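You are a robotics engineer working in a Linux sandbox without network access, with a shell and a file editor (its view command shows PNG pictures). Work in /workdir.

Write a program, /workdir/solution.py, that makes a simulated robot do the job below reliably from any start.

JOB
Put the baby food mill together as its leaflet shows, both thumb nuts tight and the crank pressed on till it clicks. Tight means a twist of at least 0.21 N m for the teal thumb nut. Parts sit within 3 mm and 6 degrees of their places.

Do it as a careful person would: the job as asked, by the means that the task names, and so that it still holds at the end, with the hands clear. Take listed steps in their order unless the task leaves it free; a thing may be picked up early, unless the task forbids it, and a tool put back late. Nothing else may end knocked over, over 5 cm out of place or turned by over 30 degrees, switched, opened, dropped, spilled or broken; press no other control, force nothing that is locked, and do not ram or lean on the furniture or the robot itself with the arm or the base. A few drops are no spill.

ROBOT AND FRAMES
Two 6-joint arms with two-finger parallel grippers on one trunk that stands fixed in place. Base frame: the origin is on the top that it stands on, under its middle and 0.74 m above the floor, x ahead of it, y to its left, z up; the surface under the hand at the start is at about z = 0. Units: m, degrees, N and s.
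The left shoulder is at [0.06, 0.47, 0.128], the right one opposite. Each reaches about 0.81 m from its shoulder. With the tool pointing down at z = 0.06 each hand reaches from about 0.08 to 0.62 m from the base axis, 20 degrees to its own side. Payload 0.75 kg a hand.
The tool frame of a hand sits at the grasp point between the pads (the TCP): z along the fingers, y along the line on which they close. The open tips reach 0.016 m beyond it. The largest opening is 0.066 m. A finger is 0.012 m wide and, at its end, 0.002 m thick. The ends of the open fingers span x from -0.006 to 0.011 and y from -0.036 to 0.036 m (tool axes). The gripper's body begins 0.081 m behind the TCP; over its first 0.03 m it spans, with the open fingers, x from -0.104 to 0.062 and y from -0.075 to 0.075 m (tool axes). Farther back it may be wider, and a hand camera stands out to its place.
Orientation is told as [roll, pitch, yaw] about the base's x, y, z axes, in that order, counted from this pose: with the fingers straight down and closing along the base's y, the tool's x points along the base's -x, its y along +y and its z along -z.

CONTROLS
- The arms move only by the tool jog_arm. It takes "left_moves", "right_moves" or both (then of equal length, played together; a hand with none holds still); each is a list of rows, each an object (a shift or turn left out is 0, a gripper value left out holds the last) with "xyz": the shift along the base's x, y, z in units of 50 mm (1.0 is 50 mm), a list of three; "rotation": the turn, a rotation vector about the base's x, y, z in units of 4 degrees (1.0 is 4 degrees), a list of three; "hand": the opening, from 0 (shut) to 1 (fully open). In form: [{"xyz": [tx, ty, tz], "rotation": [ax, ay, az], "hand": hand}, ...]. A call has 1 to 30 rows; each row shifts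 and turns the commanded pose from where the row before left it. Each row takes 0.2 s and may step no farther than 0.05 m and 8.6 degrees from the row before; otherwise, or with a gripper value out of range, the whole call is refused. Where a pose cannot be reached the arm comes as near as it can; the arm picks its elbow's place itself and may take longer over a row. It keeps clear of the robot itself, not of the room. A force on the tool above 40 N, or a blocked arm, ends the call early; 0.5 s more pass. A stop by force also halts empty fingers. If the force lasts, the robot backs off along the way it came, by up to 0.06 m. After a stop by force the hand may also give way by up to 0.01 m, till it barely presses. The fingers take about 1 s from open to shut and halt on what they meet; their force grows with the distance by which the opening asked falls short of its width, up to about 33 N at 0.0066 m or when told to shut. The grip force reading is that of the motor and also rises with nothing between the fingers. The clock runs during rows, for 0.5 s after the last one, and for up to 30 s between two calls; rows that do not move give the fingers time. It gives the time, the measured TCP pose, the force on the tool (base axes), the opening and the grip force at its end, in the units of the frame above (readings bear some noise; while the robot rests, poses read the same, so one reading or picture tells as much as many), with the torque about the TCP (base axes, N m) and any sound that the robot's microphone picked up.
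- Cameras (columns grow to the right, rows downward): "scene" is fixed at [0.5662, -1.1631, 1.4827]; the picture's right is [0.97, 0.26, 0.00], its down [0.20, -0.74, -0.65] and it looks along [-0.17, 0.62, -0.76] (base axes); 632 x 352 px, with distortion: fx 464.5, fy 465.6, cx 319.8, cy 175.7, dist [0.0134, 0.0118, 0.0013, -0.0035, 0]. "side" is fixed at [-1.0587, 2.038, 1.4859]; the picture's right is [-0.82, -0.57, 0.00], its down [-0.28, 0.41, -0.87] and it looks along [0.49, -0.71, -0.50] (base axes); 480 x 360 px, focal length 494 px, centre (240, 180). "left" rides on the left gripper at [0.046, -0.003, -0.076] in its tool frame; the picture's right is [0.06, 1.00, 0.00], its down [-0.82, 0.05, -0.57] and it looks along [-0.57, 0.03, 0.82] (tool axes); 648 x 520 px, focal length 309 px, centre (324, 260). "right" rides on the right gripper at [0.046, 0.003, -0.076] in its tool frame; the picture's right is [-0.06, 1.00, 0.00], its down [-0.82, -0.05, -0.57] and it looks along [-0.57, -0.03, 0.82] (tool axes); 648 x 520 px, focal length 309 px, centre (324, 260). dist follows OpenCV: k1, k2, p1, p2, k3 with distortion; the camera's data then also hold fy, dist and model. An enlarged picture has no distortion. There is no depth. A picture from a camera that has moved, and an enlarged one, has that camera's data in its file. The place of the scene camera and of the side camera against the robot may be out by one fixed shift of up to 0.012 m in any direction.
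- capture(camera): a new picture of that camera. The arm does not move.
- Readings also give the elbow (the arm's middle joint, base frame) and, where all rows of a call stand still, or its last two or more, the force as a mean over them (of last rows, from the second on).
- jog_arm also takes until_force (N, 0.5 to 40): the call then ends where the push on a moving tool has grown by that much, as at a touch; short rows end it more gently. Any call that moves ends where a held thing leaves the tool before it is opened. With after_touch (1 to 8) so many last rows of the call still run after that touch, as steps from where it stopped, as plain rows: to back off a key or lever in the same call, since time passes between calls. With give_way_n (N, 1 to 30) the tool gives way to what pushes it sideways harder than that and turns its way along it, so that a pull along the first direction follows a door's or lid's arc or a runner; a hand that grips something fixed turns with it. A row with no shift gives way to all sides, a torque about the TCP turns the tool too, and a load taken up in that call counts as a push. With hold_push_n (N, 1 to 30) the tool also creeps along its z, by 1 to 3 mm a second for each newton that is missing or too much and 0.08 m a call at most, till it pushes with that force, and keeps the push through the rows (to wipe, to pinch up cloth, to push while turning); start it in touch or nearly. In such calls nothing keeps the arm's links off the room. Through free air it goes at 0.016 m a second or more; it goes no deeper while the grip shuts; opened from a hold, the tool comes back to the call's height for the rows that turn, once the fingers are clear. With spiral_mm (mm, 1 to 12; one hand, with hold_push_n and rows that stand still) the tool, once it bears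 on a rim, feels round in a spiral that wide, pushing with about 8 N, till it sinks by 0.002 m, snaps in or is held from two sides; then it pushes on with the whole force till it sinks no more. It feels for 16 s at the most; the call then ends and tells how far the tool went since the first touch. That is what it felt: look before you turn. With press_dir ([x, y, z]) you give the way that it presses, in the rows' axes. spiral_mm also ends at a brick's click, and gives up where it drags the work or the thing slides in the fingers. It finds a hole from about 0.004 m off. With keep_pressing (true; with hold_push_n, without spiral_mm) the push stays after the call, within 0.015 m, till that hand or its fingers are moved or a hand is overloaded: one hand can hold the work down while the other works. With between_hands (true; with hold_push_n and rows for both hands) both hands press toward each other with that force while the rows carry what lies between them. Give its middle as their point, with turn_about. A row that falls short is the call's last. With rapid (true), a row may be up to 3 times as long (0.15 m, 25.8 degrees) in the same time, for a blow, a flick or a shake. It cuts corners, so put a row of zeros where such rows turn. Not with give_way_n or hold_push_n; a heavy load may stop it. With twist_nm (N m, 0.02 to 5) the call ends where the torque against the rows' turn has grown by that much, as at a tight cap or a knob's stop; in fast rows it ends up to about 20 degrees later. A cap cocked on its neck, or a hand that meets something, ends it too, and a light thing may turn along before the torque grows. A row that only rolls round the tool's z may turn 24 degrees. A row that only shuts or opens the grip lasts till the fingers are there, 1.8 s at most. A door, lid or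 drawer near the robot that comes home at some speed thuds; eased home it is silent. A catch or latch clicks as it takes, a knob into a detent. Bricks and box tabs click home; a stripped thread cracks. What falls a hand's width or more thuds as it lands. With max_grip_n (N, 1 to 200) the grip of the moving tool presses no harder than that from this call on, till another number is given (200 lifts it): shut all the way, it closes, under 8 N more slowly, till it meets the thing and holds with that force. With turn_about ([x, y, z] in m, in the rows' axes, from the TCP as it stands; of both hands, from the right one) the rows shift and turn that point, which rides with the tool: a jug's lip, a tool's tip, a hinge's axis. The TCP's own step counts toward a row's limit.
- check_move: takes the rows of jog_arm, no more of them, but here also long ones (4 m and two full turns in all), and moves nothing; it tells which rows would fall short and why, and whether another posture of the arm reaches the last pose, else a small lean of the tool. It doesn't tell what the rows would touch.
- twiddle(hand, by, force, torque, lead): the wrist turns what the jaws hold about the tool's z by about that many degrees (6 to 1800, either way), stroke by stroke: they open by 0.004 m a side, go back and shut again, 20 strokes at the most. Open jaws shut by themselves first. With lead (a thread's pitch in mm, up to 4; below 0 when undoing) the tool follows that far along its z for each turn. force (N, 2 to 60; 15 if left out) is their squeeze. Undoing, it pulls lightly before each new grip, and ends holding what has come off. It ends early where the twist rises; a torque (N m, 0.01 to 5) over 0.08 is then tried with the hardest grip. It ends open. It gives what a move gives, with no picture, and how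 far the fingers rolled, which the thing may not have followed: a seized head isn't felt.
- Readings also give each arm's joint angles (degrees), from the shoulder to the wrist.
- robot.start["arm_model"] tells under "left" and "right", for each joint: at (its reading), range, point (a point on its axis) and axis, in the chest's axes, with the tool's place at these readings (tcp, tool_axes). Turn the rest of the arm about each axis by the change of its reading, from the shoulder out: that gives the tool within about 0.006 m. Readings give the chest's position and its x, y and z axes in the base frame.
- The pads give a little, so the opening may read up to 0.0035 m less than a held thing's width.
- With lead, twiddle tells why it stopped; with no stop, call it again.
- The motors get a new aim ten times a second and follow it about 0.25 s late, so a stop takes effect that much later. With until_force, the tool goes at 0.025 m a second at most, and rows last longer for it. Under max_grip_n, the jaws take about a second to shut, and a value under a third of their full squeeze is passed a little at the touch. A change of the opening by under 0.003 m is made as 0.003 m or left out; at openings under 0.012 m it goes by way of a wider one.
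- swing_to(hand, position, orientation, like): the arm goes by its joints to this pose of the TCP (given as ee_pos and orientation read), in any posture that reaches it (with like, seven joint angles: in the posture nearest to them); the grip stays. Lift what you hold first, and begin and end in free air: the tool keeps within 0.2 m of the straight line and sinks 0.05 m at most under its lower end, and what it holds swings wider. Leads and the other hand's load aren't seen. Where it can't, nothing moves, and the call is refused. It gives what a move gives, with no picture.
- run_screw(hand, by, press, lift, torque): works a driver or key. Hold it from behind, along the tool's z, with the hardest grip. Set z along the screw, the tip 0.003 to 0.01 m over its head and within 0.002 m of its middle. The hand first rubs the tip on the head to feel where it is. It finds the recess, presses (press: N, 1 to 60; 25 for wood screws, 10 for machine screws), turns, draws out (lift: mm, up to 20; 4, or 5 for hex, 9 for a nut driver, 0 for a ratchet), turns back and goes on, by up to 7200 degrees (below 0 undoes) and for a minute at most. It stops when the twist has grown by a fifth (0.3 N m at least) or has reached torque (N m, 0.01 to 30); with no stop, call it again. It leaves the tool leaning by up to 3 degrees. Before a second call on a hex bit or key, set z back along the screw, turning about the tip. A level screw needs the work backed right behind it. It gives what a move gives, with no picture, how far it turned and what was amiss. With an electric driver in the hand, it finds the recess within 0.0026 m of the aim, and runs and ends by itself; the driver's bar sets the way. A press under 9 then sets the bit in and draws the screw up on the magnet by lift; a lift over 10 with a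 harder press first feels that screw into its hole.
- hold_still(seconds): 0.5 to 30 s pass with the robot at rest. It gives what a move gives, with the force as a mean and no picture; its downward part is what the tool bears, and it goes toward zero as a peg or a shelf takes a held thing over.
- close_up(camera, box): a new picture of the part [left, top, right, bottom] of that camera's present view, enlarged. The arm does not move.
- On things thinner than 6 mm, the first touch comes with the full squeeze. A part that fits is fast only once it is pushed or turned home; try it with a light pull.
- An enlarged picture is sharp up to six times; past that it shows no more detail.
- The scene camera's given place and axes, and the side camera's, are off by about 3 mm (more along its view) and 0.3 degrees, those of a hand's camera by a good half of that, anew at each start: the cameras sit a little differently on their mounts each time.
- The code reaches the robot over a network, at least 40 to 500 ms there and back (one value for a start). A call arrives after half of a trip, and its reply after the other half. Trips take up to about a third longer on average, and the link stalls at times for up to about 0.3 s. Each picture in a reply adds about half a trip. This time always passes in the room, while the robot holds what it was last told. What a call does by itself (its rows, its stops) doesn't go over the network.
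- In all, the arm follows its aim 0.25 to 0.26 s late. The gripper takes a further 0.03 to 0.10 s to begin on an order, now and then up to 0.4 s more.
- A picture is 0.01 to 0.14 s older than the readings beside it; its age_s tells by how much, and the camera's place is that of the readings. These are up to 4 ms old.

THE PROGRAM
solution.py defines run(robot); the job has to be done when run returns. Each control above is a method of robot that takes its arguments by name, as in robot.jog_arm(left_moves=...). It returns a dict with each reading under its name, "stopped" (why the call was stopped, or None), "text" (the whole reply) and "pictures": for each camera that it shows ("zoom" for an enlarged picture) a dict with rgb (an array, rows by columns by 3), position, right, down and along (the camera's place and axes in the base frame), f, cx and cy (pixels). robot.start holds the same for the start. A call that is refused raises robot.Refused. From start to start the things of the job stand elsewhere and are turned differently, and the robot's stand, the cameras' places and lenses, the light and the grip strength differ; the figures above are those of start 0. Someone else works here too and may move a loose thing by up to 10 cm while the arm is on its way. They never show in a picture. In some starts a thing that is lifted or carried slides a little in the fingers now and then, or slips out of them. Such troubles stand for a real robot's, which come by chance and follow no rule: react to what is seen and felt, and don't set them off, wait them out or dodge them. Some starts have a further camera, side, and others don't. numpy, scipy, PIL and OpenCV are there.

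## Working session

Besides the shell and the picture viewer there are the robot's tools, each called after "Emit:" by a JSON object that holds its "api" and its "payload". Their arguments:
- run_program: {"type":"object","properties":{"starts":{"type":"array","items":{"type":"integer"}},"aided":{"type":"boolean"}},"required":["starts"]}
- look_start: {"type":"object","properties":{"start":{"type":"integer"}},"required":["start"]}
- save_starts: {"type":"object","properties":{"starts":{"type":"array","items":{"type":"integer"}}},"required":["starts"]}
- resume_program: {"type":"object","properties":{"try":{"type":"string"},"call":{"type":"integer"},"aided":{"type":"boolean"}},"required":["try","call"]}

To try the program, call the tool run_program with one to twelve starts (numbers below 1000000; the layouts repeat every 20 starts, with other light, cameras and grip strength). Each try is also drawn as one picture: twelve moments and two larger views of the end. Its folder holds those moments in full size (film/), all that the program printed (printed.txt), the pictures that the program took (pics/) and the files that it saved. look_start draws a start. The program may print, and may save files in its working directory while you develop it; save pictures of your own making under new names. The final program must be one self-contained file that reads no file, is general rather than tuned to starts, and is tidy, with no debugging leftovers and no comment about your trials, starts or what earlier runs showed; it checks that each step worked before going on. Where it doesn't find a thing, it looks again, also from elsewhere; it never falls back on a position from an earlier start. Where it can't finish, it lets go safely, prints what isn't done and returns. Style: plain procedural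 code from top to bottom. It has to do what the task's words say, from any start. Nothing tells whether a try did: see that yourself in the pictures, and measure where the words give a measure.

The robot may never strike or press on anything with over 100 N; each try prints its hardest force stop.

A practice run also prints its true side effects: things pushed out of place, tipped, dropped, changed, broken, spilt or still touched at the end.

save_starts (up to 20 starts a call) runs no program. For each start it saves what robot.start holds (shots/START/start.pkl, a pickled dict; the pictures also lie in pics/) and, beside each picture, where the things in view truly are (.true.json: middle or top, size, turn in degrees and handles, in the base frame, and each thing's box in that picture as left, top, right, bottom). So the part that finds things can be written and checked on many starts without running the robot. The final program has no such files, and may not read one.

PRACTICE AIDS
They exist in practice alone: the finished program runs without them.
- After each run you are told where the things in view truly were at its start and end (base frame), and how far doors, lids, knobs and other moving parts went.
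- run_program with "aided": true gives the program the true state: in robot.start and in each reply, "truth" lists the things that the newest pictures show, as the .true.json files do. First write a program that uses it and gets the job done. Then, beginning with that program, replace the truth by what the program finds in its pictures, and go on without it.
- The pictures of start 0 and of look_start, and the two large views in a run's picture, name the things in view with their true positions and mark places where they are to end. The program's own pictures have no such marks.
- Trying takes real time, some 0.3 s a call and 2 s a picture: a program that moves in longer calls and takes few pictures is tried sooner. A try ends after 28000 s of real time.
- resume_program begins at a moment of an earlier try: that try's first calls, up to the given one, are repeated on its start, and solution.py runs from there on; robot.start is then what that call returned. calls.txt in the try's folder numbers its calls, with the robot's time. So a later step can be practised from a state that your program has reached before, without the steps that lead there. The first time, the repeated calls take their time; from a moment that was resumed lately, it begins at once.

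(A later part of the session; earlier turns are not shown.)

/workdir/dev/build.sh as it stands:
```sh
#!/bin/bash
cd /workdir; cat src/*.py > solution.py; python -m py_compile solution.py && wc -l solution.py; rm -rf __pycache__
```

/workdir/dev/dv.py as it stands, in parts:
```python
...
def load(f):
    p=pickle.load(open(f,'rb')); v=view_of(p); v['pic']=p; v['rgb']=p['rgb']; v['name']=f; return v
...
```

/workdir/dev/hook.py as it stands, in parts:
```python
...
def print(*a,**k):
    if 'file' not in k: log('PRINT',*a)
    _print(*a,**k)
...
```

Emit:
{"api": "run_program", "payload": {"starts": [141,142,143,144,145,146,147,148,149,150]}}

```text
start 141: the program ran to its end; ended at 1020 s after 582 calls; force stops 0; side effects: none; picture: runs/070_start141/film.png
truly, at the start (base frame, m): food mill stand middle [0.295, 0.02, 0.077], turned -90.0 degrees; green catch cup middle [0.277, 0.432, 0.024], turned -123.0 degrees; orange mill hopper middle [0.385, 0.275, 0.033], turned -90.0 degrees; sieve disc middle [0.367, -0.259, 0.013], turned -88.0 degrees; yellow mill paddle middle [0.413, -0.385, 0.038], turned -96.0 degrees; green spacer sleeve middle [0.396, -0.325, 0.016], turned -18.0 degrees; cream mill bridge middle [0.26, -0.235, 0.01], turned -90.0 degrees; teal thumb nut middle [0.106, -0.264, 0.008], turned 98.0 degrees; teal thumb nut middle [0.321, -0.37, 0.008], turned 167.0 degrees; red mill crank middle [0.22, 0.31, 0.017], turned -161.0 degrees; paddle tray middle [0.335, -0.235, 0.01], turned -90.0 degrees; hopper tray middle [0.335, 0.275, 0.01], turned -90.0 degrees; food mill leaflet middle [0.588, 0.139, 0.133], turned -88.0 degrees
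truly, at the end (base frame, m): food mill stand middle [0.293, 0.021, 0.077], turned -90.0 degrees; green catch cup middle [0.294, 0.021, 0.042], turned 174.0 degrees; orange mill hopper middle [0.293, 0.022, 0.1], turned -90.0 degrees; sieve disc middle [0.294, 0.022, 0.087], turned -52.0 degrees; yellow mill paddle middle [0.293, 0.022, 0.121], turned -91.0 degrees; green spacer sleeve middle [0.294, 0.022, 0.115], turned -17.0 degrees; cream mill bridge middle [0.293, 0.022, 0.135], turned -90.0 degrees; teal thumb nut middle [0.294, -0.051, 0.149], turned 86.0 degrees; teal thumb nut middle [0.293, 0.093, 0.149], turned 173.0 degrees; red mill crank middle [0.307, 0.03, 0.167], turned 32.0 degrees; hopper tray middle [0.335, 0.275, 0.01], turned -90.0 degrees; paddle tray middle [0.335, -0.235, 0.01], turned -90.0 degrees; food mill leaflet middle [0.588, 0.139, 0.133], turned -88.0 degrees
The mill is put together.

start 142: the program ran to its end; ended at 1017 s after 616 calls; force stops 0; side effects: none; picture: runs/070_start142/film.png
truly, at the start (base frame, m): food mill stand middle [0.245, 0.02, 0.077], turned -90.0 degrees; green catch cup middle [0.22, 0.22, 0.028], turned -90.0 degrees; orange mill hopper middle [0.367, 0.338, 0.033], turned -85.0 degrees; sieve disc middle [0.358, -0.204, 0.013], turned 136.0 degrees; yellow mill paddle middle [0.434, -0.373, 0.038], turned -102.0 degrees; green spacer sleeve middle [0.311, -0.348, 0.017], turned 45.0 degrees; cream mill bridge middle [0.21, -0.235, 0.01], turned -90.0 degrees; teal thumb nut middle [0.073, -0.293, 0.008], turned 34.0 degrees; teal thumb nut middle [0.261, -0.315, 0.012], turned 169.0 degrees; red mill crank middle [0.21, 0.38, 0.017], turned 91.0 degrees; paddle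 tray middle [0.285, -0.235, 0.01], turned -90.0 degrees; food mill leaflet middle [0.547, 0.174, 0.133], turned -89.0 degrees; hopper tray middle [0.285, 0.275, 0.01], turned -90.0 degrees
truly, at the end (base frame, m): food mill stand middle [0.242, 0.019, 0.077], turned -90.0 degrees; green catch cup middle [0.242, 0.019, 0.042], turned -90.0 degrees; orange mill hopper middle [0.242, 0.019, 0.1], turned -91.0 degrees; sieve disc middle [0.243, 0.019, 0.087], turned -177.0 degrees; yellow mill paddle middle [0.243, 0.019, 0.121], turned -91.0 degrees; green spacer sleeve middle [0.244, 0.019, 0.115], turned -86.0 degrees; cream mill bridge middle [0.243, 0.019, 0.135], turned -90.0 degrees; teal thumb nut middle [0.242, 0.091, 0.149], turned -105.0 degrees; teal thumb nut middle [0.241, -0.053, 0.149], turned 94.0 degrees; red mill crank middle [0.254, 0.03, 0.167], turned 45.0 degrees; hopper tray middle [0.284, 0.279, 0.01], turned -90.0 degrees; paddle tray middle [0.285, -0.236, 0.01], turned -90.0 degrees; food mill leaflet middle [0.547, 0.174, 0.133], turned -89.0 degrees
The mill is put together.

start 143: the program ran to its end; ended at 1031 s after 606 calls; force stops 0; side effects: none; picture: runs/070_start143/film.png
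truly, at the start (base frame, m): food mill stand middle [0.295, 0.07, 0.077], turned -90.0 degrees; green catch cup middle [0.27, 0.27, 0.028], turned -90.0 degrees; orange mill hopper middle [0.385, 0.325, 0.033], turned -90.0 degrees; sieve disc middle [0.405, -0.13, 0.013], turned -90.0 degrees; yellow mill paddle middle [0.47, -0.299, 0.038], turned 45.0 degrees; green spacer sleeve middle [0.223, -0.13, 0.016], turned -89.0 degrees; cream mill bridge middle [0.311, -0.261, 0.01], turned -18.0 degrees; teal thumb nut middle [0.301, -0.188, 0.012], turned -113.0 degrees; teal thumb nut middle [0.302, -0.359, 0.008], turned 135.0 degrees; red mill crank middle [0.253, 0.365, 0.014], turned 88.0 degrees; paddle tray middle [0.335, -0.185, 0.01], turned -90.0 degrees; food mill leaflet middle [0.599, 0.18, 0.133], turned -93.0 degrees; hopper tray middle [0.335, 0.325, 0.01], turned -90.0 degrees
truly, at the end (base frame, m): food mill stand middle [0.297, 0.069, 0.077], turned -89.0 degrees; green catch cup middle [0.298, 0.068, 0.042], turned -89.0 degrees; orange mill hopper middle [0.298, 0.068, 0.101], turned -89.0 degrees; sieve disc middle [0.298, 0.068, 0.087], turned -94.0 degrees; yellow mill paddle middle [0.298, 0.068, 0.121], turned 91.0 degrees; green spacer sleeve middle [0.298, 0.067, 0.115], turned 167.0 degrees; cream mill bridge middle [0.298, 0.069, 0.135], turned 91.0 degrees; teal thumb nut middle [0.299, -0.003, 0.149], turned -166.0 degrees; teal thumb nut middle [0.296, 0.141, 0.149], turned -175.0 degrees; red mill crank middle [0.31, 0.058, 0.167], turned -41.0 degrees; hopper tray middle [0.335, 0.325, 0.01], turned -90.0 degrees; paddle tray middle [0.335, -0.185, 0.01], turned -90.0 degrees; food mill leaflet middle [0.599, 0.18, 0.133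], turned -93.0 degrees
The mill is put together.

start 144: the program ran to its end; ended at 905 s after 562 calls; force stops 0; side effects: none; picture: runs/070_start144/film.png
truly, at the start (base frame, m): food mill stand middle [0.295, 0.07, 0.077], turned -90.0 degrees; green catch cup middle [0.277, 0.479, 0.024], turned -114.0 degrees; orange mill hopper middle [0.385, 0.325, 0.033], turned -90.0 degrees; sieve disc middle [0.405, -0.13, 0.013], turned -90.0 degrees; yellow mill paddle middle [0.462, -0.349, 0.038], turned -69.0 degrees; green spacer sleeve middle [0.372, -0.243, 0.016], turned -74.0 degrees; cream mill bridge middle [0.26, -0.185, 0.01], turned -90.0 degrees; teal thumb nut middle [0.33, -0.185, 0.012], turned -90.0 degrees; teal thumb nut middle [0.301, -0.33, 0.008], turned 118.0 degrees; red mill crank middle [0.23, 0.371, 0.014], turned -72.0 degrees; paddle tray middle [0.335, -0.185, 0.01], turned -90.0 degrees; food mill leaflet middle [0.608, 0.194, 0.133], turned -91.0 degrees; hopper tray middle [0.335, 0.325, 0.01], turned -90.0 degrees
truly, at the end (base frame, m): food mill stand middle [0.295, 0.068, 0.077], turned -92.0 degrees; green catch cup middle [0.295, 0.068, 0.042], turned -164.0 degrees; orange mill hopper middle [0.294, 0.068, 0.1], turned -92.0 degrees; sieve disc middle [0.295, 0.068, 0.087], turned -100.0 degrees; yellow mill paddle middle [0.295, 0.068, 0.121], turned -92.0 degrees; green spacer sleeve middle [0.296, 0.068, 0.115], turned -49.0 degrees; cream mill bridge middle [0.295, 0.068, 0.135], turned -92.0 degrees; teal thumb nut middle [0.292, -0.004, 0.149], turned -65.0 degrees; teal thumb nut middle [0.298, 0.14, 0.149], turned 95.0 degrees; red mill crank middle [0.306, 0.057, 0.167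], turned -46.0 degrees; hopper tray middle [0.335, 0.325, 0.01], turned -90.0 degrees; paddle tray middle [0.335, -0.185, 0.01], turned -90.0 degrees; food mill leaflet middle [0.608, 0.194, 0.133], turned -91.0 degrees
The mill is put together.

start 145: the program ran to its end; ended at 980 s after 573 calls; force stops 0; side effects: none; picture: runs/070_start145/film.png
truly, at the start (base frame, m): food mill stand middle [0.295, 0.02, 0.077], turned -90.0 degrees; green catch cup middle [0.27, 0.22, 0.028], turned -90.0 degrees; orange mill hopper middle [0.385, 0.275, 0.033], turned -90.0 degrees; sieve disc middle [0.405, -0.195, 0.013], turned -90.0 degrees; yellow mill paddle middle [0.454, -0.33, 0.042], turned 79.0 degrees; green spacer sleeve middle [0.307, -0.211, 0.016], turned -160.0 degrees; cream mill bridge middle [0.26, -0.251, 0.01], turned -90.0 degrees; teal thumb nut middle [0.33, -0.25, 0.012], turned -90.0 degrees; teal thumb nut middle [0.326, -0.334, 0.012], turned -74.0 degrees; red mill crank middle [0.291, 0.325, 0.014], turned 137.0 degrees; paddle tray middle [0.335, -0.25, 0.01], turned -90.0 degrees; food mill leaflet middle [0.587, 0.136, 0.133], turned -92.0 degrees; hopper tray middle [0.335, 0.275, 0.01], turned -90.0 degrees; pizza box lid middle [0.295, -0.074, -0.168], turned to 0.0 degrees (shut 90.0, open 0.0); pizza box right lid wing middle [0.194, -0.078, -0.168], turned to 0.0 degrees (shut 90.0, open 0.0); pizza box middle [0.295, 0.152, -0.168], turned -180.0 degrees
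truly, at the end (base frame, m): food mill stand middle [0.294, 0.019, 0.077], turned -90.0 degrees; green catch cup middle [0.295, 0.019, 0.042], turned -106.0 degrees; orange mill hopper middle [0.295, 0.019, 0.101], turned -90.0 degrees; sieve disc middle [0.295, 0.02, 0.087], turned -41.0 degrees; yellow mill paddle middle [0.295, 0.02, 0.121], turned 87.0 degrees; green spacer sleeve middle [0.296, 0.02, 0.115], turned -132.0 degrees; cream mill bridge middle [0.295, 0.02, 0.135], turned -90.0 degrees; teal thumb nut middle [0.294, -0.053, 0.149], turned -68.0 degrees; teal thumb nut middle [0.295, 0.091, 0.149], turned -50.0 degrees; red mill crank middle [0.311, 0.024, 0.167], turned 16.0 degrees; hopper tray middle [0.335, 0.275, 0.01], turned -90.0 degrees; paddle tray middle [0.335, -0.25, 0.01], turned -90.0 degrees; flapjack middle [0.199, -0.351, -0.157], turned 80.0 degrees; cake tray middle [0.295, -0.325, -0.164], turned -90.0 degrees; food mill leaflet middle [0.587, 0.136, 0.133], turned -92.0 degrees
truly, parts that move: pizza box lid turns from 90 (shut) to 0 (open) degrees: 0 at the start, 0 to 0 on the way, 0 at the end; pizza box right lid wing turns from 90 (shut) to 0 (open) degrees: 0 at the start, 0 to 0 on the way, 0 at the end; pizza box right side turns from 90 (shut) to 0 (open) degrees: 0 at the start, 0 to 0 on the way, 0 at the end
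The mill is put together.

start 146: the program ran to its end; ended at 955 s after 567 calls; force stops 1, the hardest at 40 N; side effects: none; picture: runs/070_start146/film.png
truly, at the start (base frame, m): food mill stand middle [0.295, 0.07, 0.077], turned -90.0 degrees; green catch cup middle [0.27, 0.27, 0.028], turned -90.0 degrees; orange mill hopper middle [0.385, 0.325, 0.033], turned -90.0 degrees; sieve disc middle [0.421, -0.125, 0.013], turned 30.0 degrees; yellow mill paddle middle [0.428, -0.293, 0.042], turned -126.0 degrees; green spacer sleeve middle [0.33, -0.125, 0.016], turned -90.0 degrees; cream mill bridge middle [0.26, -0.185, 0.01], turned -90.0 degrees; teal thumb nut middle [0.33, -0.185, 0.012], turned -90.0 degrees; teal thumb nut middle [0.33, -0.245, 0.012], turned -90.0 degrees; red mill crank middle [0.216, 0.479, 0.01], turned 4.0 degrees; paddle tray middle [0.335, -0.185, 0.01], turned -90.0 degrees; food mill leaflet middle [0.588, 0.181, 0.133], turned -91.0 degrees; hopper tray middle [0.335, 0.325, 0.01], turned -90.0 degrees
truly, at the end (base frame, m): food mill stand middle [0.293, 0.07, 0.077], turned -92.0 degrees; green catch cup middle [0.293, 0.071, 0.042], turned -92.0 degrees; orange mill hopper middle [0.294, 0.07, 0.1], turned -92.0 degrees; sieve disc middle [0.294, 0.07, 0.087], turned 37.0 degrees; yellow mill paddle middle [0.294, 0.069, 0.121], turned -90.0 degrees; green spacer sleeve middle [0.293, 0.069, 0.115], turned -81.0 degrees; cream mill bridge middle [0.293, 0.07, 0.135], turned -92.0 degrees; teal thumb nut middle [0.291, -0.002, 0.149], turned -4.0 degrees; teal thumb nut middle [0.295, 0.142, 0.149], turned -6.0 degrees; red mill crank middle [0.308, 0.076, 0.167], turned 27.0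 degrees; hopper tray middle [0.335, 0.325, 0.01], turned -90.0 degrees; paddle tray middle [0.335, -0.185, 0.01], turned -90.0 degrees; food mill leaflet middle [0.588, 0.181, 0.133], turned -91.0 degrees
Trying again: the right hand was stopped on its way.
The mill is put together.

start 147: the program ran to its end; ended at 974 s after 583 calls; force stops 0; side effects: none; picture: runs/070_start147/film.png
truly, at the start (base frame, m): food mill stand middle [0.245, 0.02, 0.077], turned -90.0 degrees; green catch cup middle [0.22, 0.22, 0.028], turned -90.0 degrees; orange mill hopper middle [0.335, 0.275, 0.033], turned -90.0 degrees; sieve disc middle [0.355, -0.18, 0.013], turned -90.0 degrees; yellow mill paddle middle [0.382, -0.314, 0.042], turned -119.0 degrees; green spacer sleeve middle [0.317, -0.289, 0.016], turned 135.0 degrees; cream mill bridge middle [0.21, -0.235, 0.01], turned -90.0 degrees; teal thumb nut middle [0.28, -0.235, 0.012], turned -90.0 degrees; teal thumb nut middle [0.262, -0.315, 0.012], turned -44.0 degrees; red mill crank middle [0.181, 0.348, 0.014], turned -87.0 degrees; food mill leaflet middle [0.543, 0.17, 0.133], turned -87.0 degrees; paddle tray middle [0.285, -0.235, 0.01], turned -90.0 degrees; hopper tray middle [0.285, 0.275, 0.01], turned -90.0 degrees
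truly, at the end (base frame, m): food mill stand middle [0.247, 0.021, 0.077], turned -91.0 degrees; green catch cup middle [0.248, 0.02, 0.042], turned -91.0 degrees; orange mill hopper middle [0.247, 0.021, 0.1], turned -91.0 degrees; sieve disc middle [0.247, 0.02, 0.087], turned -98.0 degrees; yellow mill paddle middle [0.247, 0.021, 0.121], turned -91.0 degrees; green spacer sleeve middle [0.248, 0.021, 0.115], turned 163.0 degrees; cream mill bridge middle [0.247, 0.021, 0.135], turned -91.0 degrees; teal thumb nut middle [0.246, -0.051, 0.149], turned -93.0 degrees; teal thumb nut middle [0.249, 0.093, 0.149], turned -5.0 degrees; red mill crank middle [0.259, 0.01, 0.167], turned -44.0 degrees; hopper tray middle [0.285, 0.275, 0.01], turned -90.0 degrees; paddle tray middle [0.285, -0.235, 0.01], turned -90.0 degrees; food mill leaflet middle [0.543, 0.17, 0.133], turned -87.0 degrees; cake tray middle [0.245, -0.325, -0.164], turned -90.0 degrees
truly, parts that move: pizza box right side turns from 90 (shut) to 0 (open) degrees: 0 at the start, 0 to 0 on the way, 0 at the end
The mill is put together.

start 148: the program ran to its end; ended at 947 s after 566 calls; force stops 0; side effects: none; picture: runs/070_start148/film.png
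truly, at the start (base frame, m): food mill stand middle [0.295, 0.07, 0.077], turned -90.0 degrees; green catch cup middle [0.27, 0.27, 0.028], turned -90.0 degrees; orange mill hopper middle [0.385, 0.325, 0.033], turned -90.0 degrees; sieve disc middle [0.388, -0.128, 0.013], turned -171.0 degrees; yellow mill paddle middle [0.435, -0.216, 0.042], turned 125.0 degrees; green spacer sleeve middle [0.391, -0.328, 0.012], turned -159.0 degrees; cream mill bridge middle [0.26, -0.185, 0.01], turned -90.0 degrees; teal thumb nut middle [0.237, -0.331, 0.008], turned -180.0 degrees; teal thumb nut middle [0.128, -0.195, 0.008], turned 37.0 degrees; red mill crank middle [0.221, 0.449, 0.015], turned -42.0 degrees; paddle tray middle [0.335, -0.185, 0.01], turned -90.0 degrees; hopper tray middle [0.335, 0.325, 0.01], turned -90.0 degrees; food mill leaflet middle [0.59, 0.242, 0.133], turned -94.0 degrees; pizza box back wall middle [0.295, 0.086, -0.168], turned to -0.0 degrees (shut 90.0, open 0.0); pizza box middle [0.295, 0.202, -0.168], turned 180.0 degrees; pizza box lid middle [0.295, -0.025, -0.168], turned to 0.0 degrees (shut 90.0, open 0.0)
truly, at the end (base frame, m): food mill stand middle [0.295, 0.071, 0.077], turned -90.0 degrees; green catch cup middle [0.296, 0.07, 0.042], turned -89.0 degrees; orange mill hopper middle [0.295, 0.072, 0.1], turned -90.0 degrees; sieve disc middle [0.296, 0.073, 0.087], turned -172.0 degrees; yellow mill paddle middle [0.296, 0.072, 0.121], turned 91.0 degrees; green spacer sleeve middle [0.297, 0.073, 0.115], turned -116.0 degrees; cream mill bridge middle [0.295, 0.072, 0.135], turned -90.0 degrees; teal thumb nut middle [0.295, 0.143, 0.149], turned -136.0 degrees; teal thumb nut middle [0.296, -0.001, 0.149], turned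 7.0 degrees; red mill crank middle [0.311, 0.068, 0.167], turned -14.0 degrees; hopper tray middle [0.335, 0.325, 0.01], turned -90.0 degrees; paddle tray middle [0.335, -0.185, 0.01], turned -90.0 degrees; food mill leaflet middle [0.59, 0.242, 0.133], turned -94.0 degrees; pizza box inner wall middle [0.295, 0.372, -0.168], turned to 0.0 degrees (shut 90.0, open 0.0); pizza box front wall middle [0.295, 0.317, -0.168], turned to -0.0 degrees (shut 90.0, open 0.0); cake tray middle [0.295, -0.275, -0.164], turned -90.0 degrees
truly, parts that move: pizza box back wall turns from 90 (shut) to 0 (open) degrees: -0 at the start, -0 to -0 on the way, -0 at the end; pizza box lid turns from 90 (shut) to 0 (open) degrees: 0 at the start, 0 to 0 on the way, 0 at the end; pizza box inner wall turns from 90 (shut) to 0 (open) degrees: 0 at the start, 0 to 0 on the way, 0 at the end; pizza box front wall turns from 90 (shut) to 0 (open) degrees: -0 at the start, -0 to -0 on the way, -0 at the end; pizza box right side turns from 90 (shut) to 0 (open) degrees: 0 at the start, 0 to 0 on the way, 0 at the end
The mill is put together.

start 149: the program ran to its end; ended at 974 s after 587 calls; force stops 0; side effects: none; picture: runs/070_start149/film.png
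truly, at the start (base frame, m): food mill stand middle [0.295, 0.07, 0.077], turned -90.0 degrees; green catch cup middle [0.27, 0.27, 0.028], turned -90.0 degrees; orange mill hopper middle [0.385, 0.325, 0.033], turned -90.0 degrees; sieve disc middle [0.405, -0.13, 0.013], turned -90.0 degrees; yellow mill paddle middle [0.407, -0.321, 0.009], turned 79.0 degrees; green spacer sleeve middle [0.433, -0.274, 0.016], turned -55.0 degrees; cream mill bridge middle [0.26, -0.185, 0.01], turned -90.0 degrees; teal thumb nut middle [0.33, -0.185, 0.012], turned -90.0 degrees; teal thumb nut middle [0.301, -0.339, 0.008], turned -59.0 degrees; red mill crank middle [0.279, 0.444, 0.016], turned -107.0 degrees; food mill leaflet middle [0.577, 0.18, 0.133], turned -90.0 degrees; paddle tray middle [0.335, -0.185, 0.01], turned -90.0 degrees; hopper tray middle [0.335, 0.325, 0.01], turned -90.0 degrees
truly, at the end (base frame, m): food mill stand middle [0.294, 0.071, 0.077], turned -91.0 degrees; green catch cup middle [0.295, 0.071, 0.042], turned -91.0 degrees; orange mill hopper middle [0.295, 0.071, 0.1], turned -91.0 degrees; sieve disc middle [0.296, 0.07, 0.087], turned -84.0 degrees; yellow mill paddle middle [0.296, 0.07, 0.121], turned 133.0 degrees; green spacer sleeve middle [0.296, 0.07, 0.115], turned 95.0 degrees; cream mill bridge middle [0.295, 0.07, 0.135], turned -91.0 degrees; teal thumb nut middle [0.296, 0.143, 0.149], turned -9.0 degrees; red mill crank middle [0.309, 0.078, 0.167], turned 29.0 degrees; hopper tray middle [0.335, 0.325, 0.01], turned -90.0 degrees; paddle tray middle [0.335, -0.185, 0.01], turned -90.0 degrees; food mill leaflet middle [0.577, 0.18, 0.133], turned -90.0 degrees
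The mill is put together.

start 150: the program ran to its end; ended at 1022 s after 568 calls; force stops 0; side effects: none; picture: runs/070_start150/film.png
truly, at the start (base frame, m): food mill stand middle [0.245, 0.02, 0.077], turned -90.0 degrees; green catch cup middle [0.22, 0.22, 0.028], turned -90.0 degrees; orange mill hopper middle [0.335, 0.275, 0.033], turned -90.0 degrees; sieve disc middle [0.355, -0.18, 0.013], turned -90.0 degrees; yellow mill paddle middle [0.426, -0.344, 0.007], turned -31.0 degrees; green spacer sleeve middle [0.36, -0.25, 0.016], turned 38.0 degrees; cream mill bridge middle [0.21, -0.235, 0.01], turned -90.0 degrees; teal thumb nut middle [0.28, -0.383, 0.008], turned -171.0 degrees; teal thumb nut middle [0.28, -0.295, 0.012], turned -90.0 degrees; red mill crank middle [0.229, 0.435, 0.01], turned -163.0 degrees; food mill leaflet middle [0.533, 0.149, 0.133], turned -90.0 degrees; paddle tray middle [0.285, -0.235, 0.01], turned -90.0 degrees; hopper tray middle [0.285, 0.275, 0.01], turned -90.0 degrees
truly, at the end (base frame, m): food mill stand middle [0.244, 0.022, 0.077], turned -90.0 degrees; green catch cup middle [0.245, 0.021, 0.042], turned -87.0 degrees; orange mill hopper middle [0.244, 0.022, 0.1], turned -90.0 degrees; sieve disc middle [0.244, 0.022, 0.087], turned -80.0 degrees; yellow mill paddle middle [0.244, 0.022, 0.121], turned 121.0 degrees; green spacer sleeve middle [0.245, 0.022, 0.115], turned 68.0 degrees; cream mill bridge middle [0.245, 0.022, 0.135], turned -90.0 degrees; teal thumb nut middle [0.244, 0.094, 0.149], turned -66.0 degrees; teal thumb nut middle [0.245, -0.05, 0.149], turned -52.0 degrees; red mill crank middle [0.256, 0.011, 0.167], turned -43.0 degrees; hopper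 tray middle [0.285, 0.275, 0.01], turned -90.0 degrees; paddle tray middle [0.285, -0.234, 0.01], turned -90.0 degrees; food mill leaflet middle [0.533, 0.149, 0.133], turned -90.0 degrees
The mill is put together.
```

View /workdir/runs/070_start149/film.png

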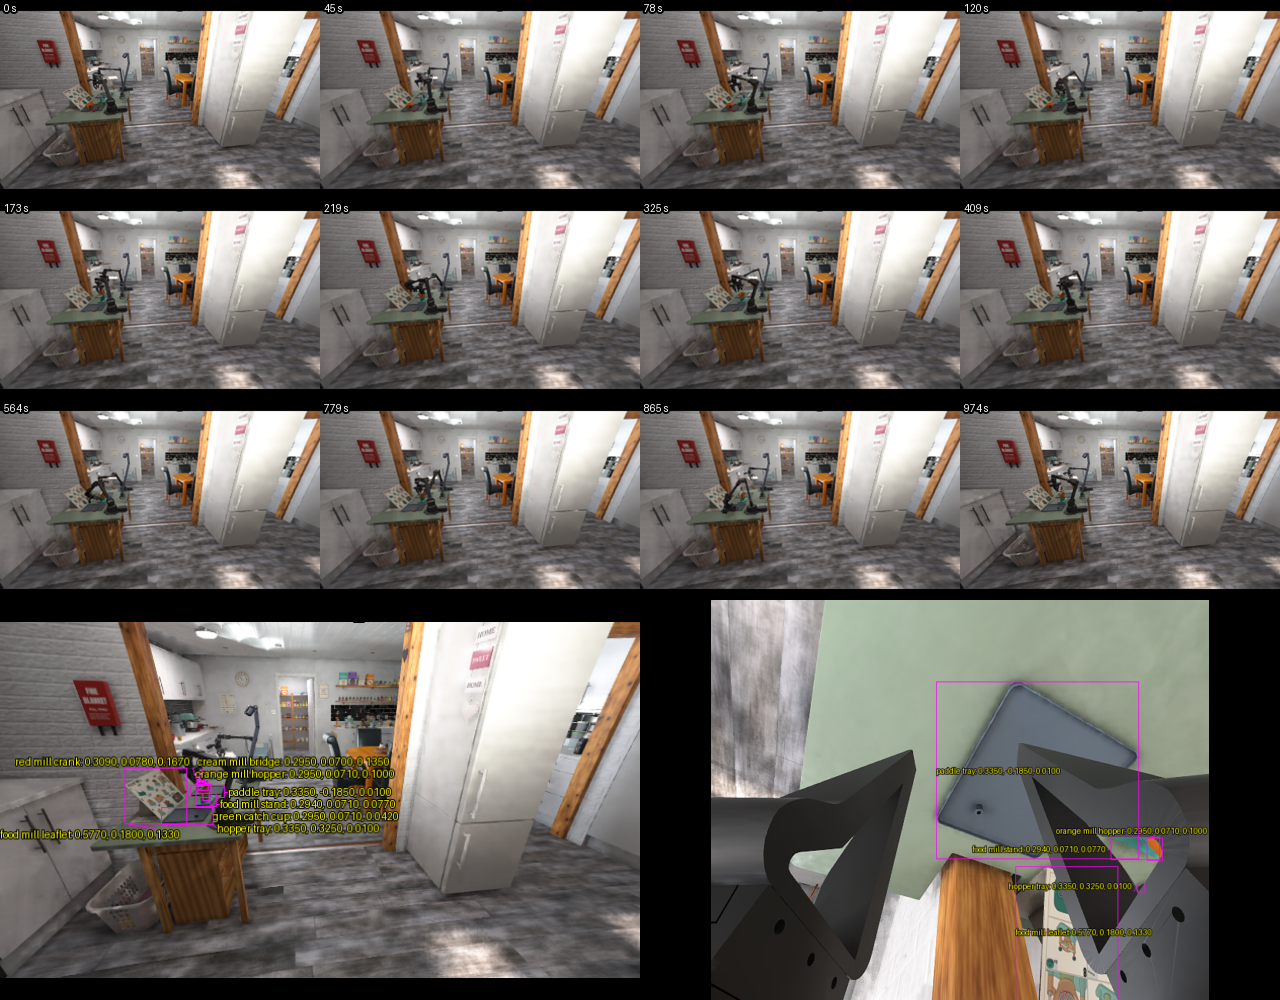

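```bash
cd /workdir/runs/070_start146; cat printed.txt; awk '{printf "%s:%s:%s ", $1,int($2),substr($4,1,3)} END{print ""}' calls.txt | tr ' ' '\n' | grep swi | tr '\n' ' '; ls film; awk 'NF>4' calls.txt | head
```

```text
Trying again: the right hand was stopped on its way.
The mill is put together.
1:1:swi 2:2:swi 135:247:swi 354:586:swi 506:829:swi 566:951:swi 00_0s.png
01_45s.png
02_74s.png
03_113s.png
04_171s.png
05_226s.png
06_316s.png
07_391s.png
08_537s.png
09_737s.png
10_821s.png
11_955s.png
```

```bash
cd /workdir; sed -n '118,140p' runs/070_start146/calls.txt | awk '{printf "%s:%s:%s ", $1,$2,substr($4,1,3)} END{print ""}'; python - <<'E'
import glob,os,json
from PIL import Image,ImageDraw
num=lambda f:int(os.path.basename(f).split('_')[0])
a=sorted(glob.glob('runs/070_start149/pics/*.png'),key=num)[-4:]
calls=[l.split() for l in open('runs/070_start146/calls.txt')]
shots=[int(c[0]) for c in calls if c[3] in('capture','close_up')]
b=[f for f in sorted(glob.glob('runs/070_start146/pics/*.png'),key=num) if num(f)>0]
sel=[(c,f) for c,f in zip(shots,b) if 118<=c<=150][:12]
M=Image.new('RGB',(1600,1280))
for i,(c,f) in enumerate([('149',f) for f in a]+sel):
    im=Image.open(f).convert('RGB').rotate(180).resize((400,320)); ImageDraw.Draw(im).text((3,3),f'{c} {os.path.basename(f)}',fill=(255,255,0)); M.paste(im,(i%4*400,i//4*320))
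    if c!='149': print(c,os.path.basename(f),json.load(open(f[:-3]+'json'))['position'])
M.save('/tmp/m.png')
E
```

```text
118:202.1:jog 119:205.9:jog 120:206.1:clo 121:225.6:jog 122:227.3:jog 123:227.5:clo 124:229.7:jog 125:229.8:clo 126:231.6:jog 127:232.5:jog 128:233.8:jog 129:235.4:jog 130:235.6:cap 131:240.8:jog 132:242.8:jog 133:244.2:jog 134:245.9:jog 135:247.0:swi 136:251.1:jog 137:254.9:jog 138:255.1:cap 139:255.6:clo 140:259.6:jog 
120 145_zoom.png [0.3618, -0.1921, 0.1905]
123 149_zoom.png [0.3851, -0.1947, 0.1477]
125 151_zoom.png [0.3873, -0.186, 0.1108]
130 156_right.png [0.3918, -0.1807, 0.1173]
138 166_left.png [0.202, 0.1013, 0.2534]
139 167_zoom.png [0.2021, 0.1012, 0.2534]
142 170_zoom.png [0.3465, -0.3378, 0.2279]
145 174_zoom.png [0.3398, -0.3667, 0.1397]
147 176_zoom.png [0.3565, -0.3497, 0.1091]
```

View /tmp/m.png

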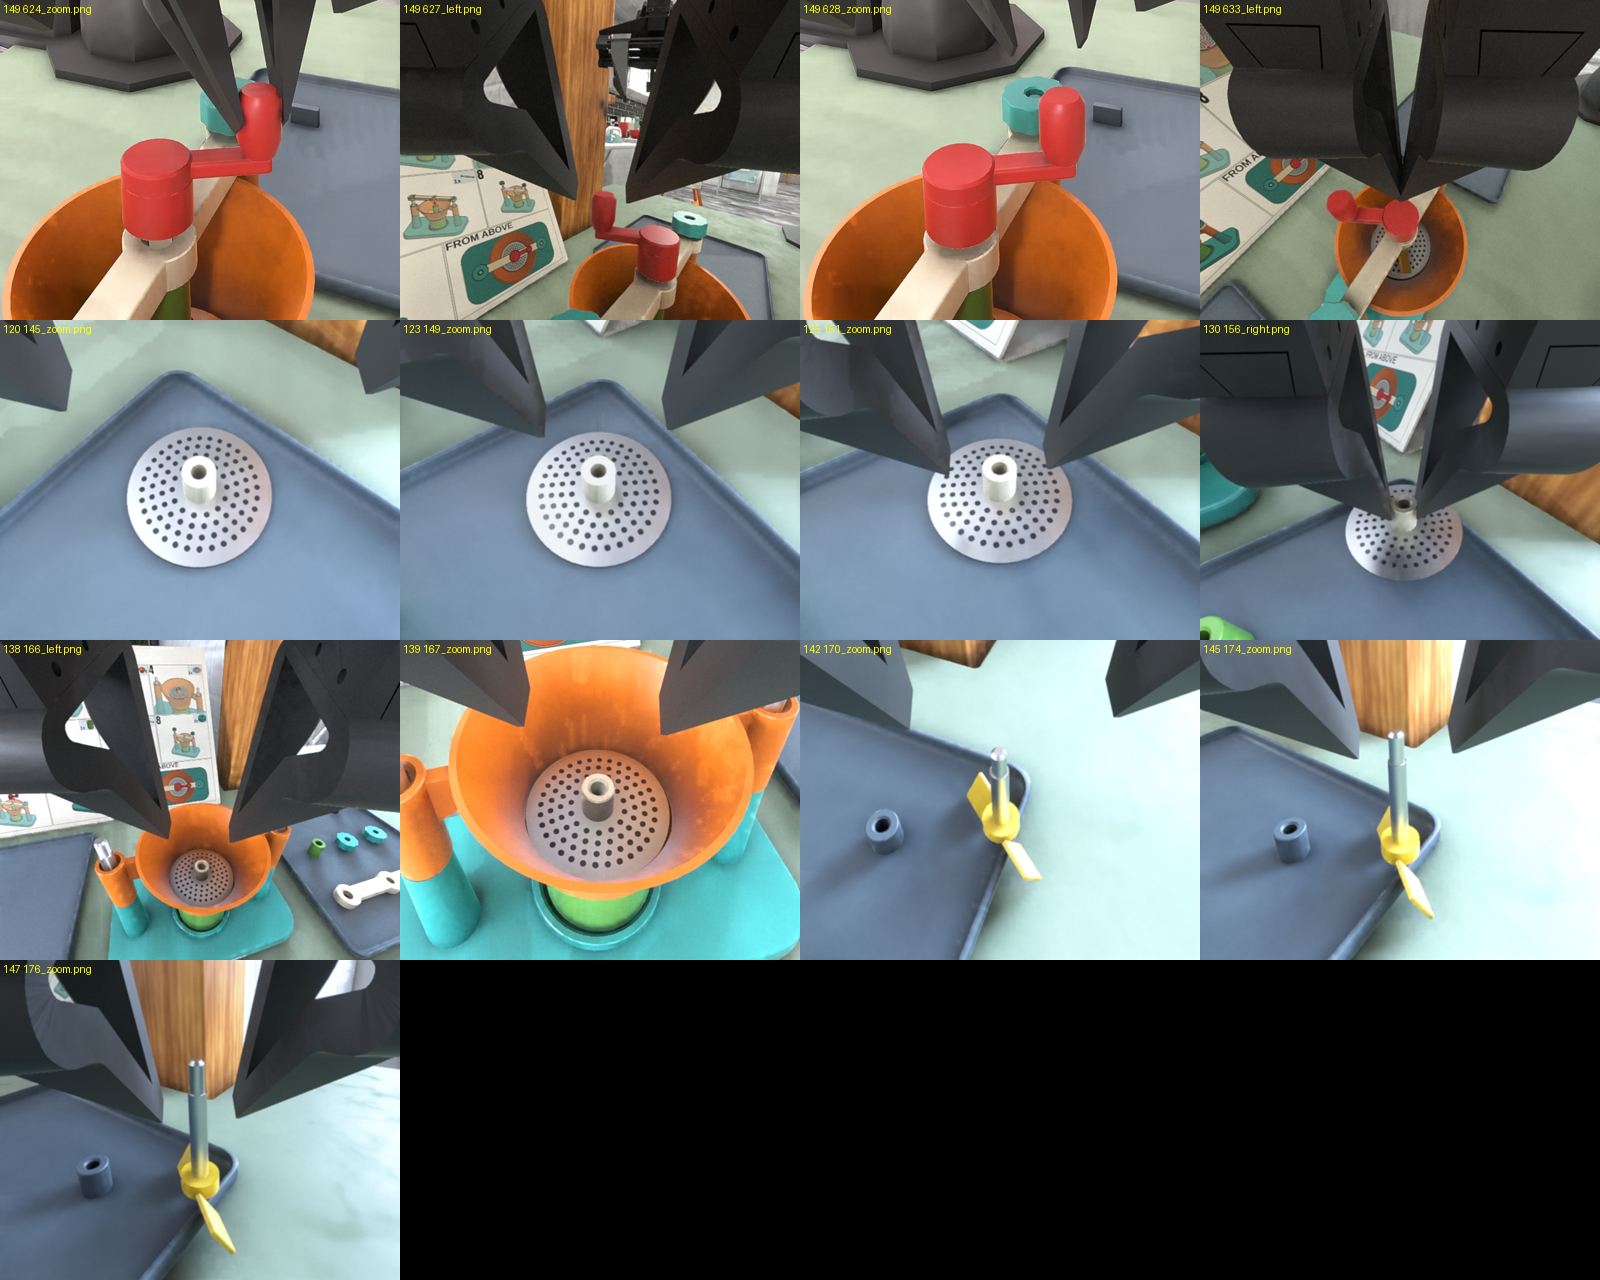

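```bash
cd /workdir; cat > solution.py <<'E'
def run(robot):
    t=robot.start['text']
    print('\n'.join(l for l in t.split('\n') if not l.startswith(('left_','chest','head'))))
    for c in('right','left','scene'): robot.capture(camera=c)
E
```

```text
(no output)
```

Emit:
{"api": "resume_program", "payload": {"try": "070_start146", "call": 131}}

```text
start 146: the program ran to its end; ended at 242 s after 3 calls; force stops 0; side effects: none; picture: runs/071_start146/film.png
truly, at the start (base frame, m): food mill stand middle [0.295, 0.07, 0.077], turned -90.0 degrees; green catch cup middle [0.27, 0.27, 0.028], turned -90.0 degrees; orange mill hopper middle [0.385, 0.325, 0.033], turned -90.0 degrees; sieve disc middle [0.421, -0.125, 0.013], turned 30.0 degrees; yellow mill paddle middle [0.428, -0.293, 0.042], turned -126.0 degrees; green spacer sleeve middle [0.33, -0.125, 0.016], turned -90.0 degrees; cream mill bridge middle [0.26, -0.185, 0.01], turned -90.0 degrees; teal thumb nut middle [0.33, -0.185, 0.012], turned -90.0 degrees; teal thumb nut middle [0.33, -0.245, 0.012], turned -90.0 degrees; red mill crank middle [0.216, 0.479, 0.01], turned 4.0 degrees; paddle tray middle [0.335, -0.185, 0.01], turned -90.0 degrees; food mill leaflet middle [0.588, 0.181, 0.133], turned -91.0 degrees; hopper tray middle [0.335, 0.325, 0.01], turned -90.0 degrees
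truly, at the end (base frame, m): food mill stand middle [0.295, 0.07, 0.077], turned -90.0 degrees; green catch cup middle [0.296, 0.069, 0.042], turned -90.0 degrees; orange mill hopper middle [0.296, 0.07, 0.101], turned -90.0 degrees; sieve disc middle [0.296, 0.07, 0.088], turned 38.0 degrees; yellow mill paddle middle [0.428, -0.293, 0.042], turned -126.0 degrees; green spacer sleeve middle [0.33, -0.125, 0.016], turned -90.0 degrees; cream mill bridge middle [0.26, -0.185, 0.01], turned -90.0 degrees; teal thumb nut middle [0.33, -0.185, 0.012], turned -90.0 degrees; teal thumb nut middle [0.33, -0.245, 0.012], turned -90.0 degrees; red mill crank middle [0.216, 0.479, 0.01], turned 4.0 degrees; hopper tray middle [0.335, 0.325, 0.01], turned -90.0 degrees; paddle tray middle [0.335, -0.185, 0.01], turned -90.0 degrees; food mill leaflet middle [0.588, 0.181, 0.133], turned -91.0 degrees
clock: 240.8
right_ee_pos: [0.297, 0.0649, 0.1602]
right_orientation: [-5.4, -15.3, 65.6]
right_wrist_force: [-0.9, -2.7, -2.2]
right_wrist_torque: [0.14, -0.02, 0.02]
right_grip_width: 0.0
right_grasp_force: 25.5
right_joint angles: [68.2, 38.8, 0.0, 46.0, -6.2, 80.2, 3.5]
right_elbow: [0.147, -0.2519, 0.325]
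right joints allow a turn about the tool's z of: [170.0, -170.0]
stopped in row 18 (right hand): the held thing left the tool; the commanded pose is now the measured one
```

```bash
cd /workdir; sed -n '514,567p' runs/070_start146/calls.txt | awk '{printf "%s:%s:%s ", $1,$2,substr($4,1,3)} END{print ""}'; for s in 141 144 150; do tail -12 runs/070_start$s/calls.txt | awk '{printf "%s:%s ", $2,substr($4,1,3)} END{print ""}'; done; grep -h "stops so far" runs/061_start106/log.txt | head -3 | cut -c1-220; grep -h -B8 -A6 -m1 "stops so far" runs/061_start106/log.txt | cut -c1-150
```

```text
514:838.4:jog 515:839.9:jog 516:841.4:jog 517:842.8:jog 518:844.3:jog 519:845.4:jog 520:846.7:jog 521:848.8:jog 522:850.3:jog 523:854.8:jog 524:859.9:jog 525:860.1:clo 526:887.2:jog 527:890.7:jog 528:890.9:clo 529:893.1:jog 530:893.3:clo 531:895.1:jog 532:896.0:jog 533:897.3:jog 534:899.0:jog 535:899.1:cap 536:906.7:jog 537:907.6:jog 538:907.7:cap 539:912.6:jog 540:912.8:clo 541:913.4:cap 542:913.8:clo 543:916.4:jog 544:917.3:jog 545:917.5:cap 546:917.9:clo 547:920.1:jog 548:921.6:jog 549:922.9:jog 550:923.0:cap 551:923.5:clo 552:925.5:jog 553:927.2:jog 554:927.4:cap 555:927.8:clo 556:932.8:jog 557:934.1:jog 558:938.1:jog 559:938.2:cap 560:940.5:jog 561:941.3:jog 562:942.2:jog 563:945.3:jog 564:946.9:jog 565:950.0:jog 566:951.0:swi 567:955.2:jog 
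995.1:jog 996.5:jog 1001.5:jog 1001.8:cap 1004.0:jog 1004.9:jog 1005.9:jog 1006.9:jog 1010.0:jog 1013.2:jog 1014.3:swi 1019.6:jog 
881.0:jog 882.2:jog 889.3:jog 889.4:cap 891.6:jog 892.4:jog 893.3:jog 894.3:jog 897.3:jog 900.4:jog 901.4:swi 905.3:jog 
997.1:jog 997.3:cap 997.7:clo 1002.2:jog 1003.5:jog 1008.5:jog 1008.7:cap 1010.9:jog 1014.0:jog 1017.0:jog 1018.1:swi 1022.2:jog 
[c525 v164 t126] jog_arm stops so far: 1, the hardest at 42 N stopped in row 1 (left hand): the force on the tool passed its limit at 42 N (the readings are from after the stop); the commanded pose is now the measured on
[c526 v164 t127] jog_arm stops so far: 1, the hardest at 42 N
[c528 v165 t152] jog_arm stops so far: 1, the hardest at 42 N
[c513 v161 t109] glide l [ 0.1 -1.2  1.8 -0.1 -0.1  0.1] F [ 0. -1. -0.]
[c513 v161 t109] MARK crank
[c516 v162 t111] inspect crank True 0.69 [224. 478.   9.] up [-0.12  0.99  0.05]
[c516 v162 t126] plan_for crank direct ('left', 10.8, 'w', 16, 36, 'tilt', 45, [36.1, -1.1, 33.9])
[c517 v162 t126] grip l 36 -> 35.9 0.0
[c519 v163 t126] sharpen 0.98 [223.5 480.7   9.8] [-0.14  0.99 -0.04]
[c520 v163 t126] glide l [-0.9  0.7 -1.7  0.2  0.1 -0. ] F [-1.  1.  1.]
[c521 v164 t126] sharpen 0.96 [223.5 481.1   9.5] [-0.15  0.99 -0.05]
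[c525 v164 t126] jog_arm stops so far: 1, the hardest at 42 N stopped in row 1 (left hand): the force on the tool passed its limit at 42 N (the readin
[c525 v164 t126] glide l [-2.3  2.4 -2.4  0.6 -0.3  0.5] F [1. 1. 5.]
[c525 v164 t126] !! pick the fingers do not get round the crank
[c525 v164 t126] PRINT Trying again: the fingers do not get round the crank.
[c526 v164 t127] jog_arm stops so far: 1, the hardest at 42 N
[c527 v165 t129] inspect crank True 0.83 [223. 480.  11.] up [-0.12  0.99 -0.02]
[c527 v165 t152] plan_for crank direct ('left', 12.8, 'w', 16, 36, 'tilt', 45, [36.1, -1.1, 33.9])
```

Emit:
{"api": "resume_program", "payload": {"try": "070_start146", "call": 564}}

```text
start 146: the program ran to its end; ended at 975 s after 3 calls; force stops 0; side effects: mill bridge is still touched; picture: runs/072_start146/film.png
truly, at the start (base frame, m): food mill stand middle [0.295, 0.07, 0.077], turned -90.0 degrees; green catch cup middle [0.27, 0.27, 0.028], turned -90.0 degrees; orange mill hopper middle [0.385, 0.325, 0.033], turned -90.0 degrees; sieve disc middle [0.421, -0.125, 0.013], turned 30.0 degrees; yellow mill paddle middle [0.428, -0.293, 0.042], turned -126.0 degrees; green spacer sleeve middle [0.33, -0.125, 0.016], turned -90.0 degrees; cream mill bridge middle [0.26, -0.185, 0.01], turned -90.0 degrees; teal thumb nut middle [0.33, -0.185, 0.012], turned -90.0 degrees; teal thumb nut middle [0.33, -0.245, 0.012], turned -90.0 degrees; red mill crank middle [0.216, 0.479, 0.01], turned 4.0 degrees; paddle tray middle [0.335, -0.185, 0.01], turned -90.0 degrees; food mill leaflet middle [0.588, 0.181, 0.133], turned -91.0 degrees; hopper tray middle [0.335, 0.325, 0.01], turned -90.0 degrees
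truly, at the end (base frame, m): food mill stand middle [0.297, 0.069, 0.077], turned -93.0 degrees; green catch cup middle [0.297, 0.069, 0.042], turned -94.0 degrees; orange mill hopper middle [0.297, 0.07, 0.101], turned -94.0 degrees; sieve disc middle [0.3, 0.092, 0.09], turned -73.0 degrees; yellow mill paddle middle [0.286, 0.044, 0.107], turned -25.0 degrees; green spacer sleeve middle [0.317, 0.059, 0.092], turned 177.0 degrees; cream mill bridge middle [0.298, 0.07, 0.135], turned -93.0 degrees; teal thumb nut middle [0.399, -0.129, 0.012], turned -9.0 degrees; teal thumb nut middle [0.456, 0.185, 0.014], turned 80.0 degrees; red mill crank middle [0.348, 0.095, 0.134], turned 27.0 degrees; paddle tray middle [0.335, -0.186, 0.01], turned -90.0 degrees; hopper tray middle [0.335, 0.325, 0.01], turned -90.0 degrees; food mill leaflet middle [0.588, 0.181, 0.133], turned -91.0 degrees
clock: 974.5
right_ee_pos: [0.2267, -0.3642, 0.2605]
right_orientation: [-3.3, 2.5, 32.7]
right_wrist_force: [1.3, 0.8, 0.6]
right_mean force: [0.71, 0.81, 0.71]
right_wrist_torque: [-0.03, 0.02, 0.01]
right_grip_width: 0.046
right_grasp_force: 0.1
right_joint angles: [35.6, -28.5, 0.0, 110.9, -3.2, 100.3, 2.3]
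right_elbow: [-0.014, -0.5231, 0.4201]
left joints allow a turn about the tool's z of: [170.0, -170.0]
```

```bash
cd /workdir; dev/build.sh; cmp solution.py runs/070_start141/solution.py && echo same
```

```text
1936 solution.py
same
```

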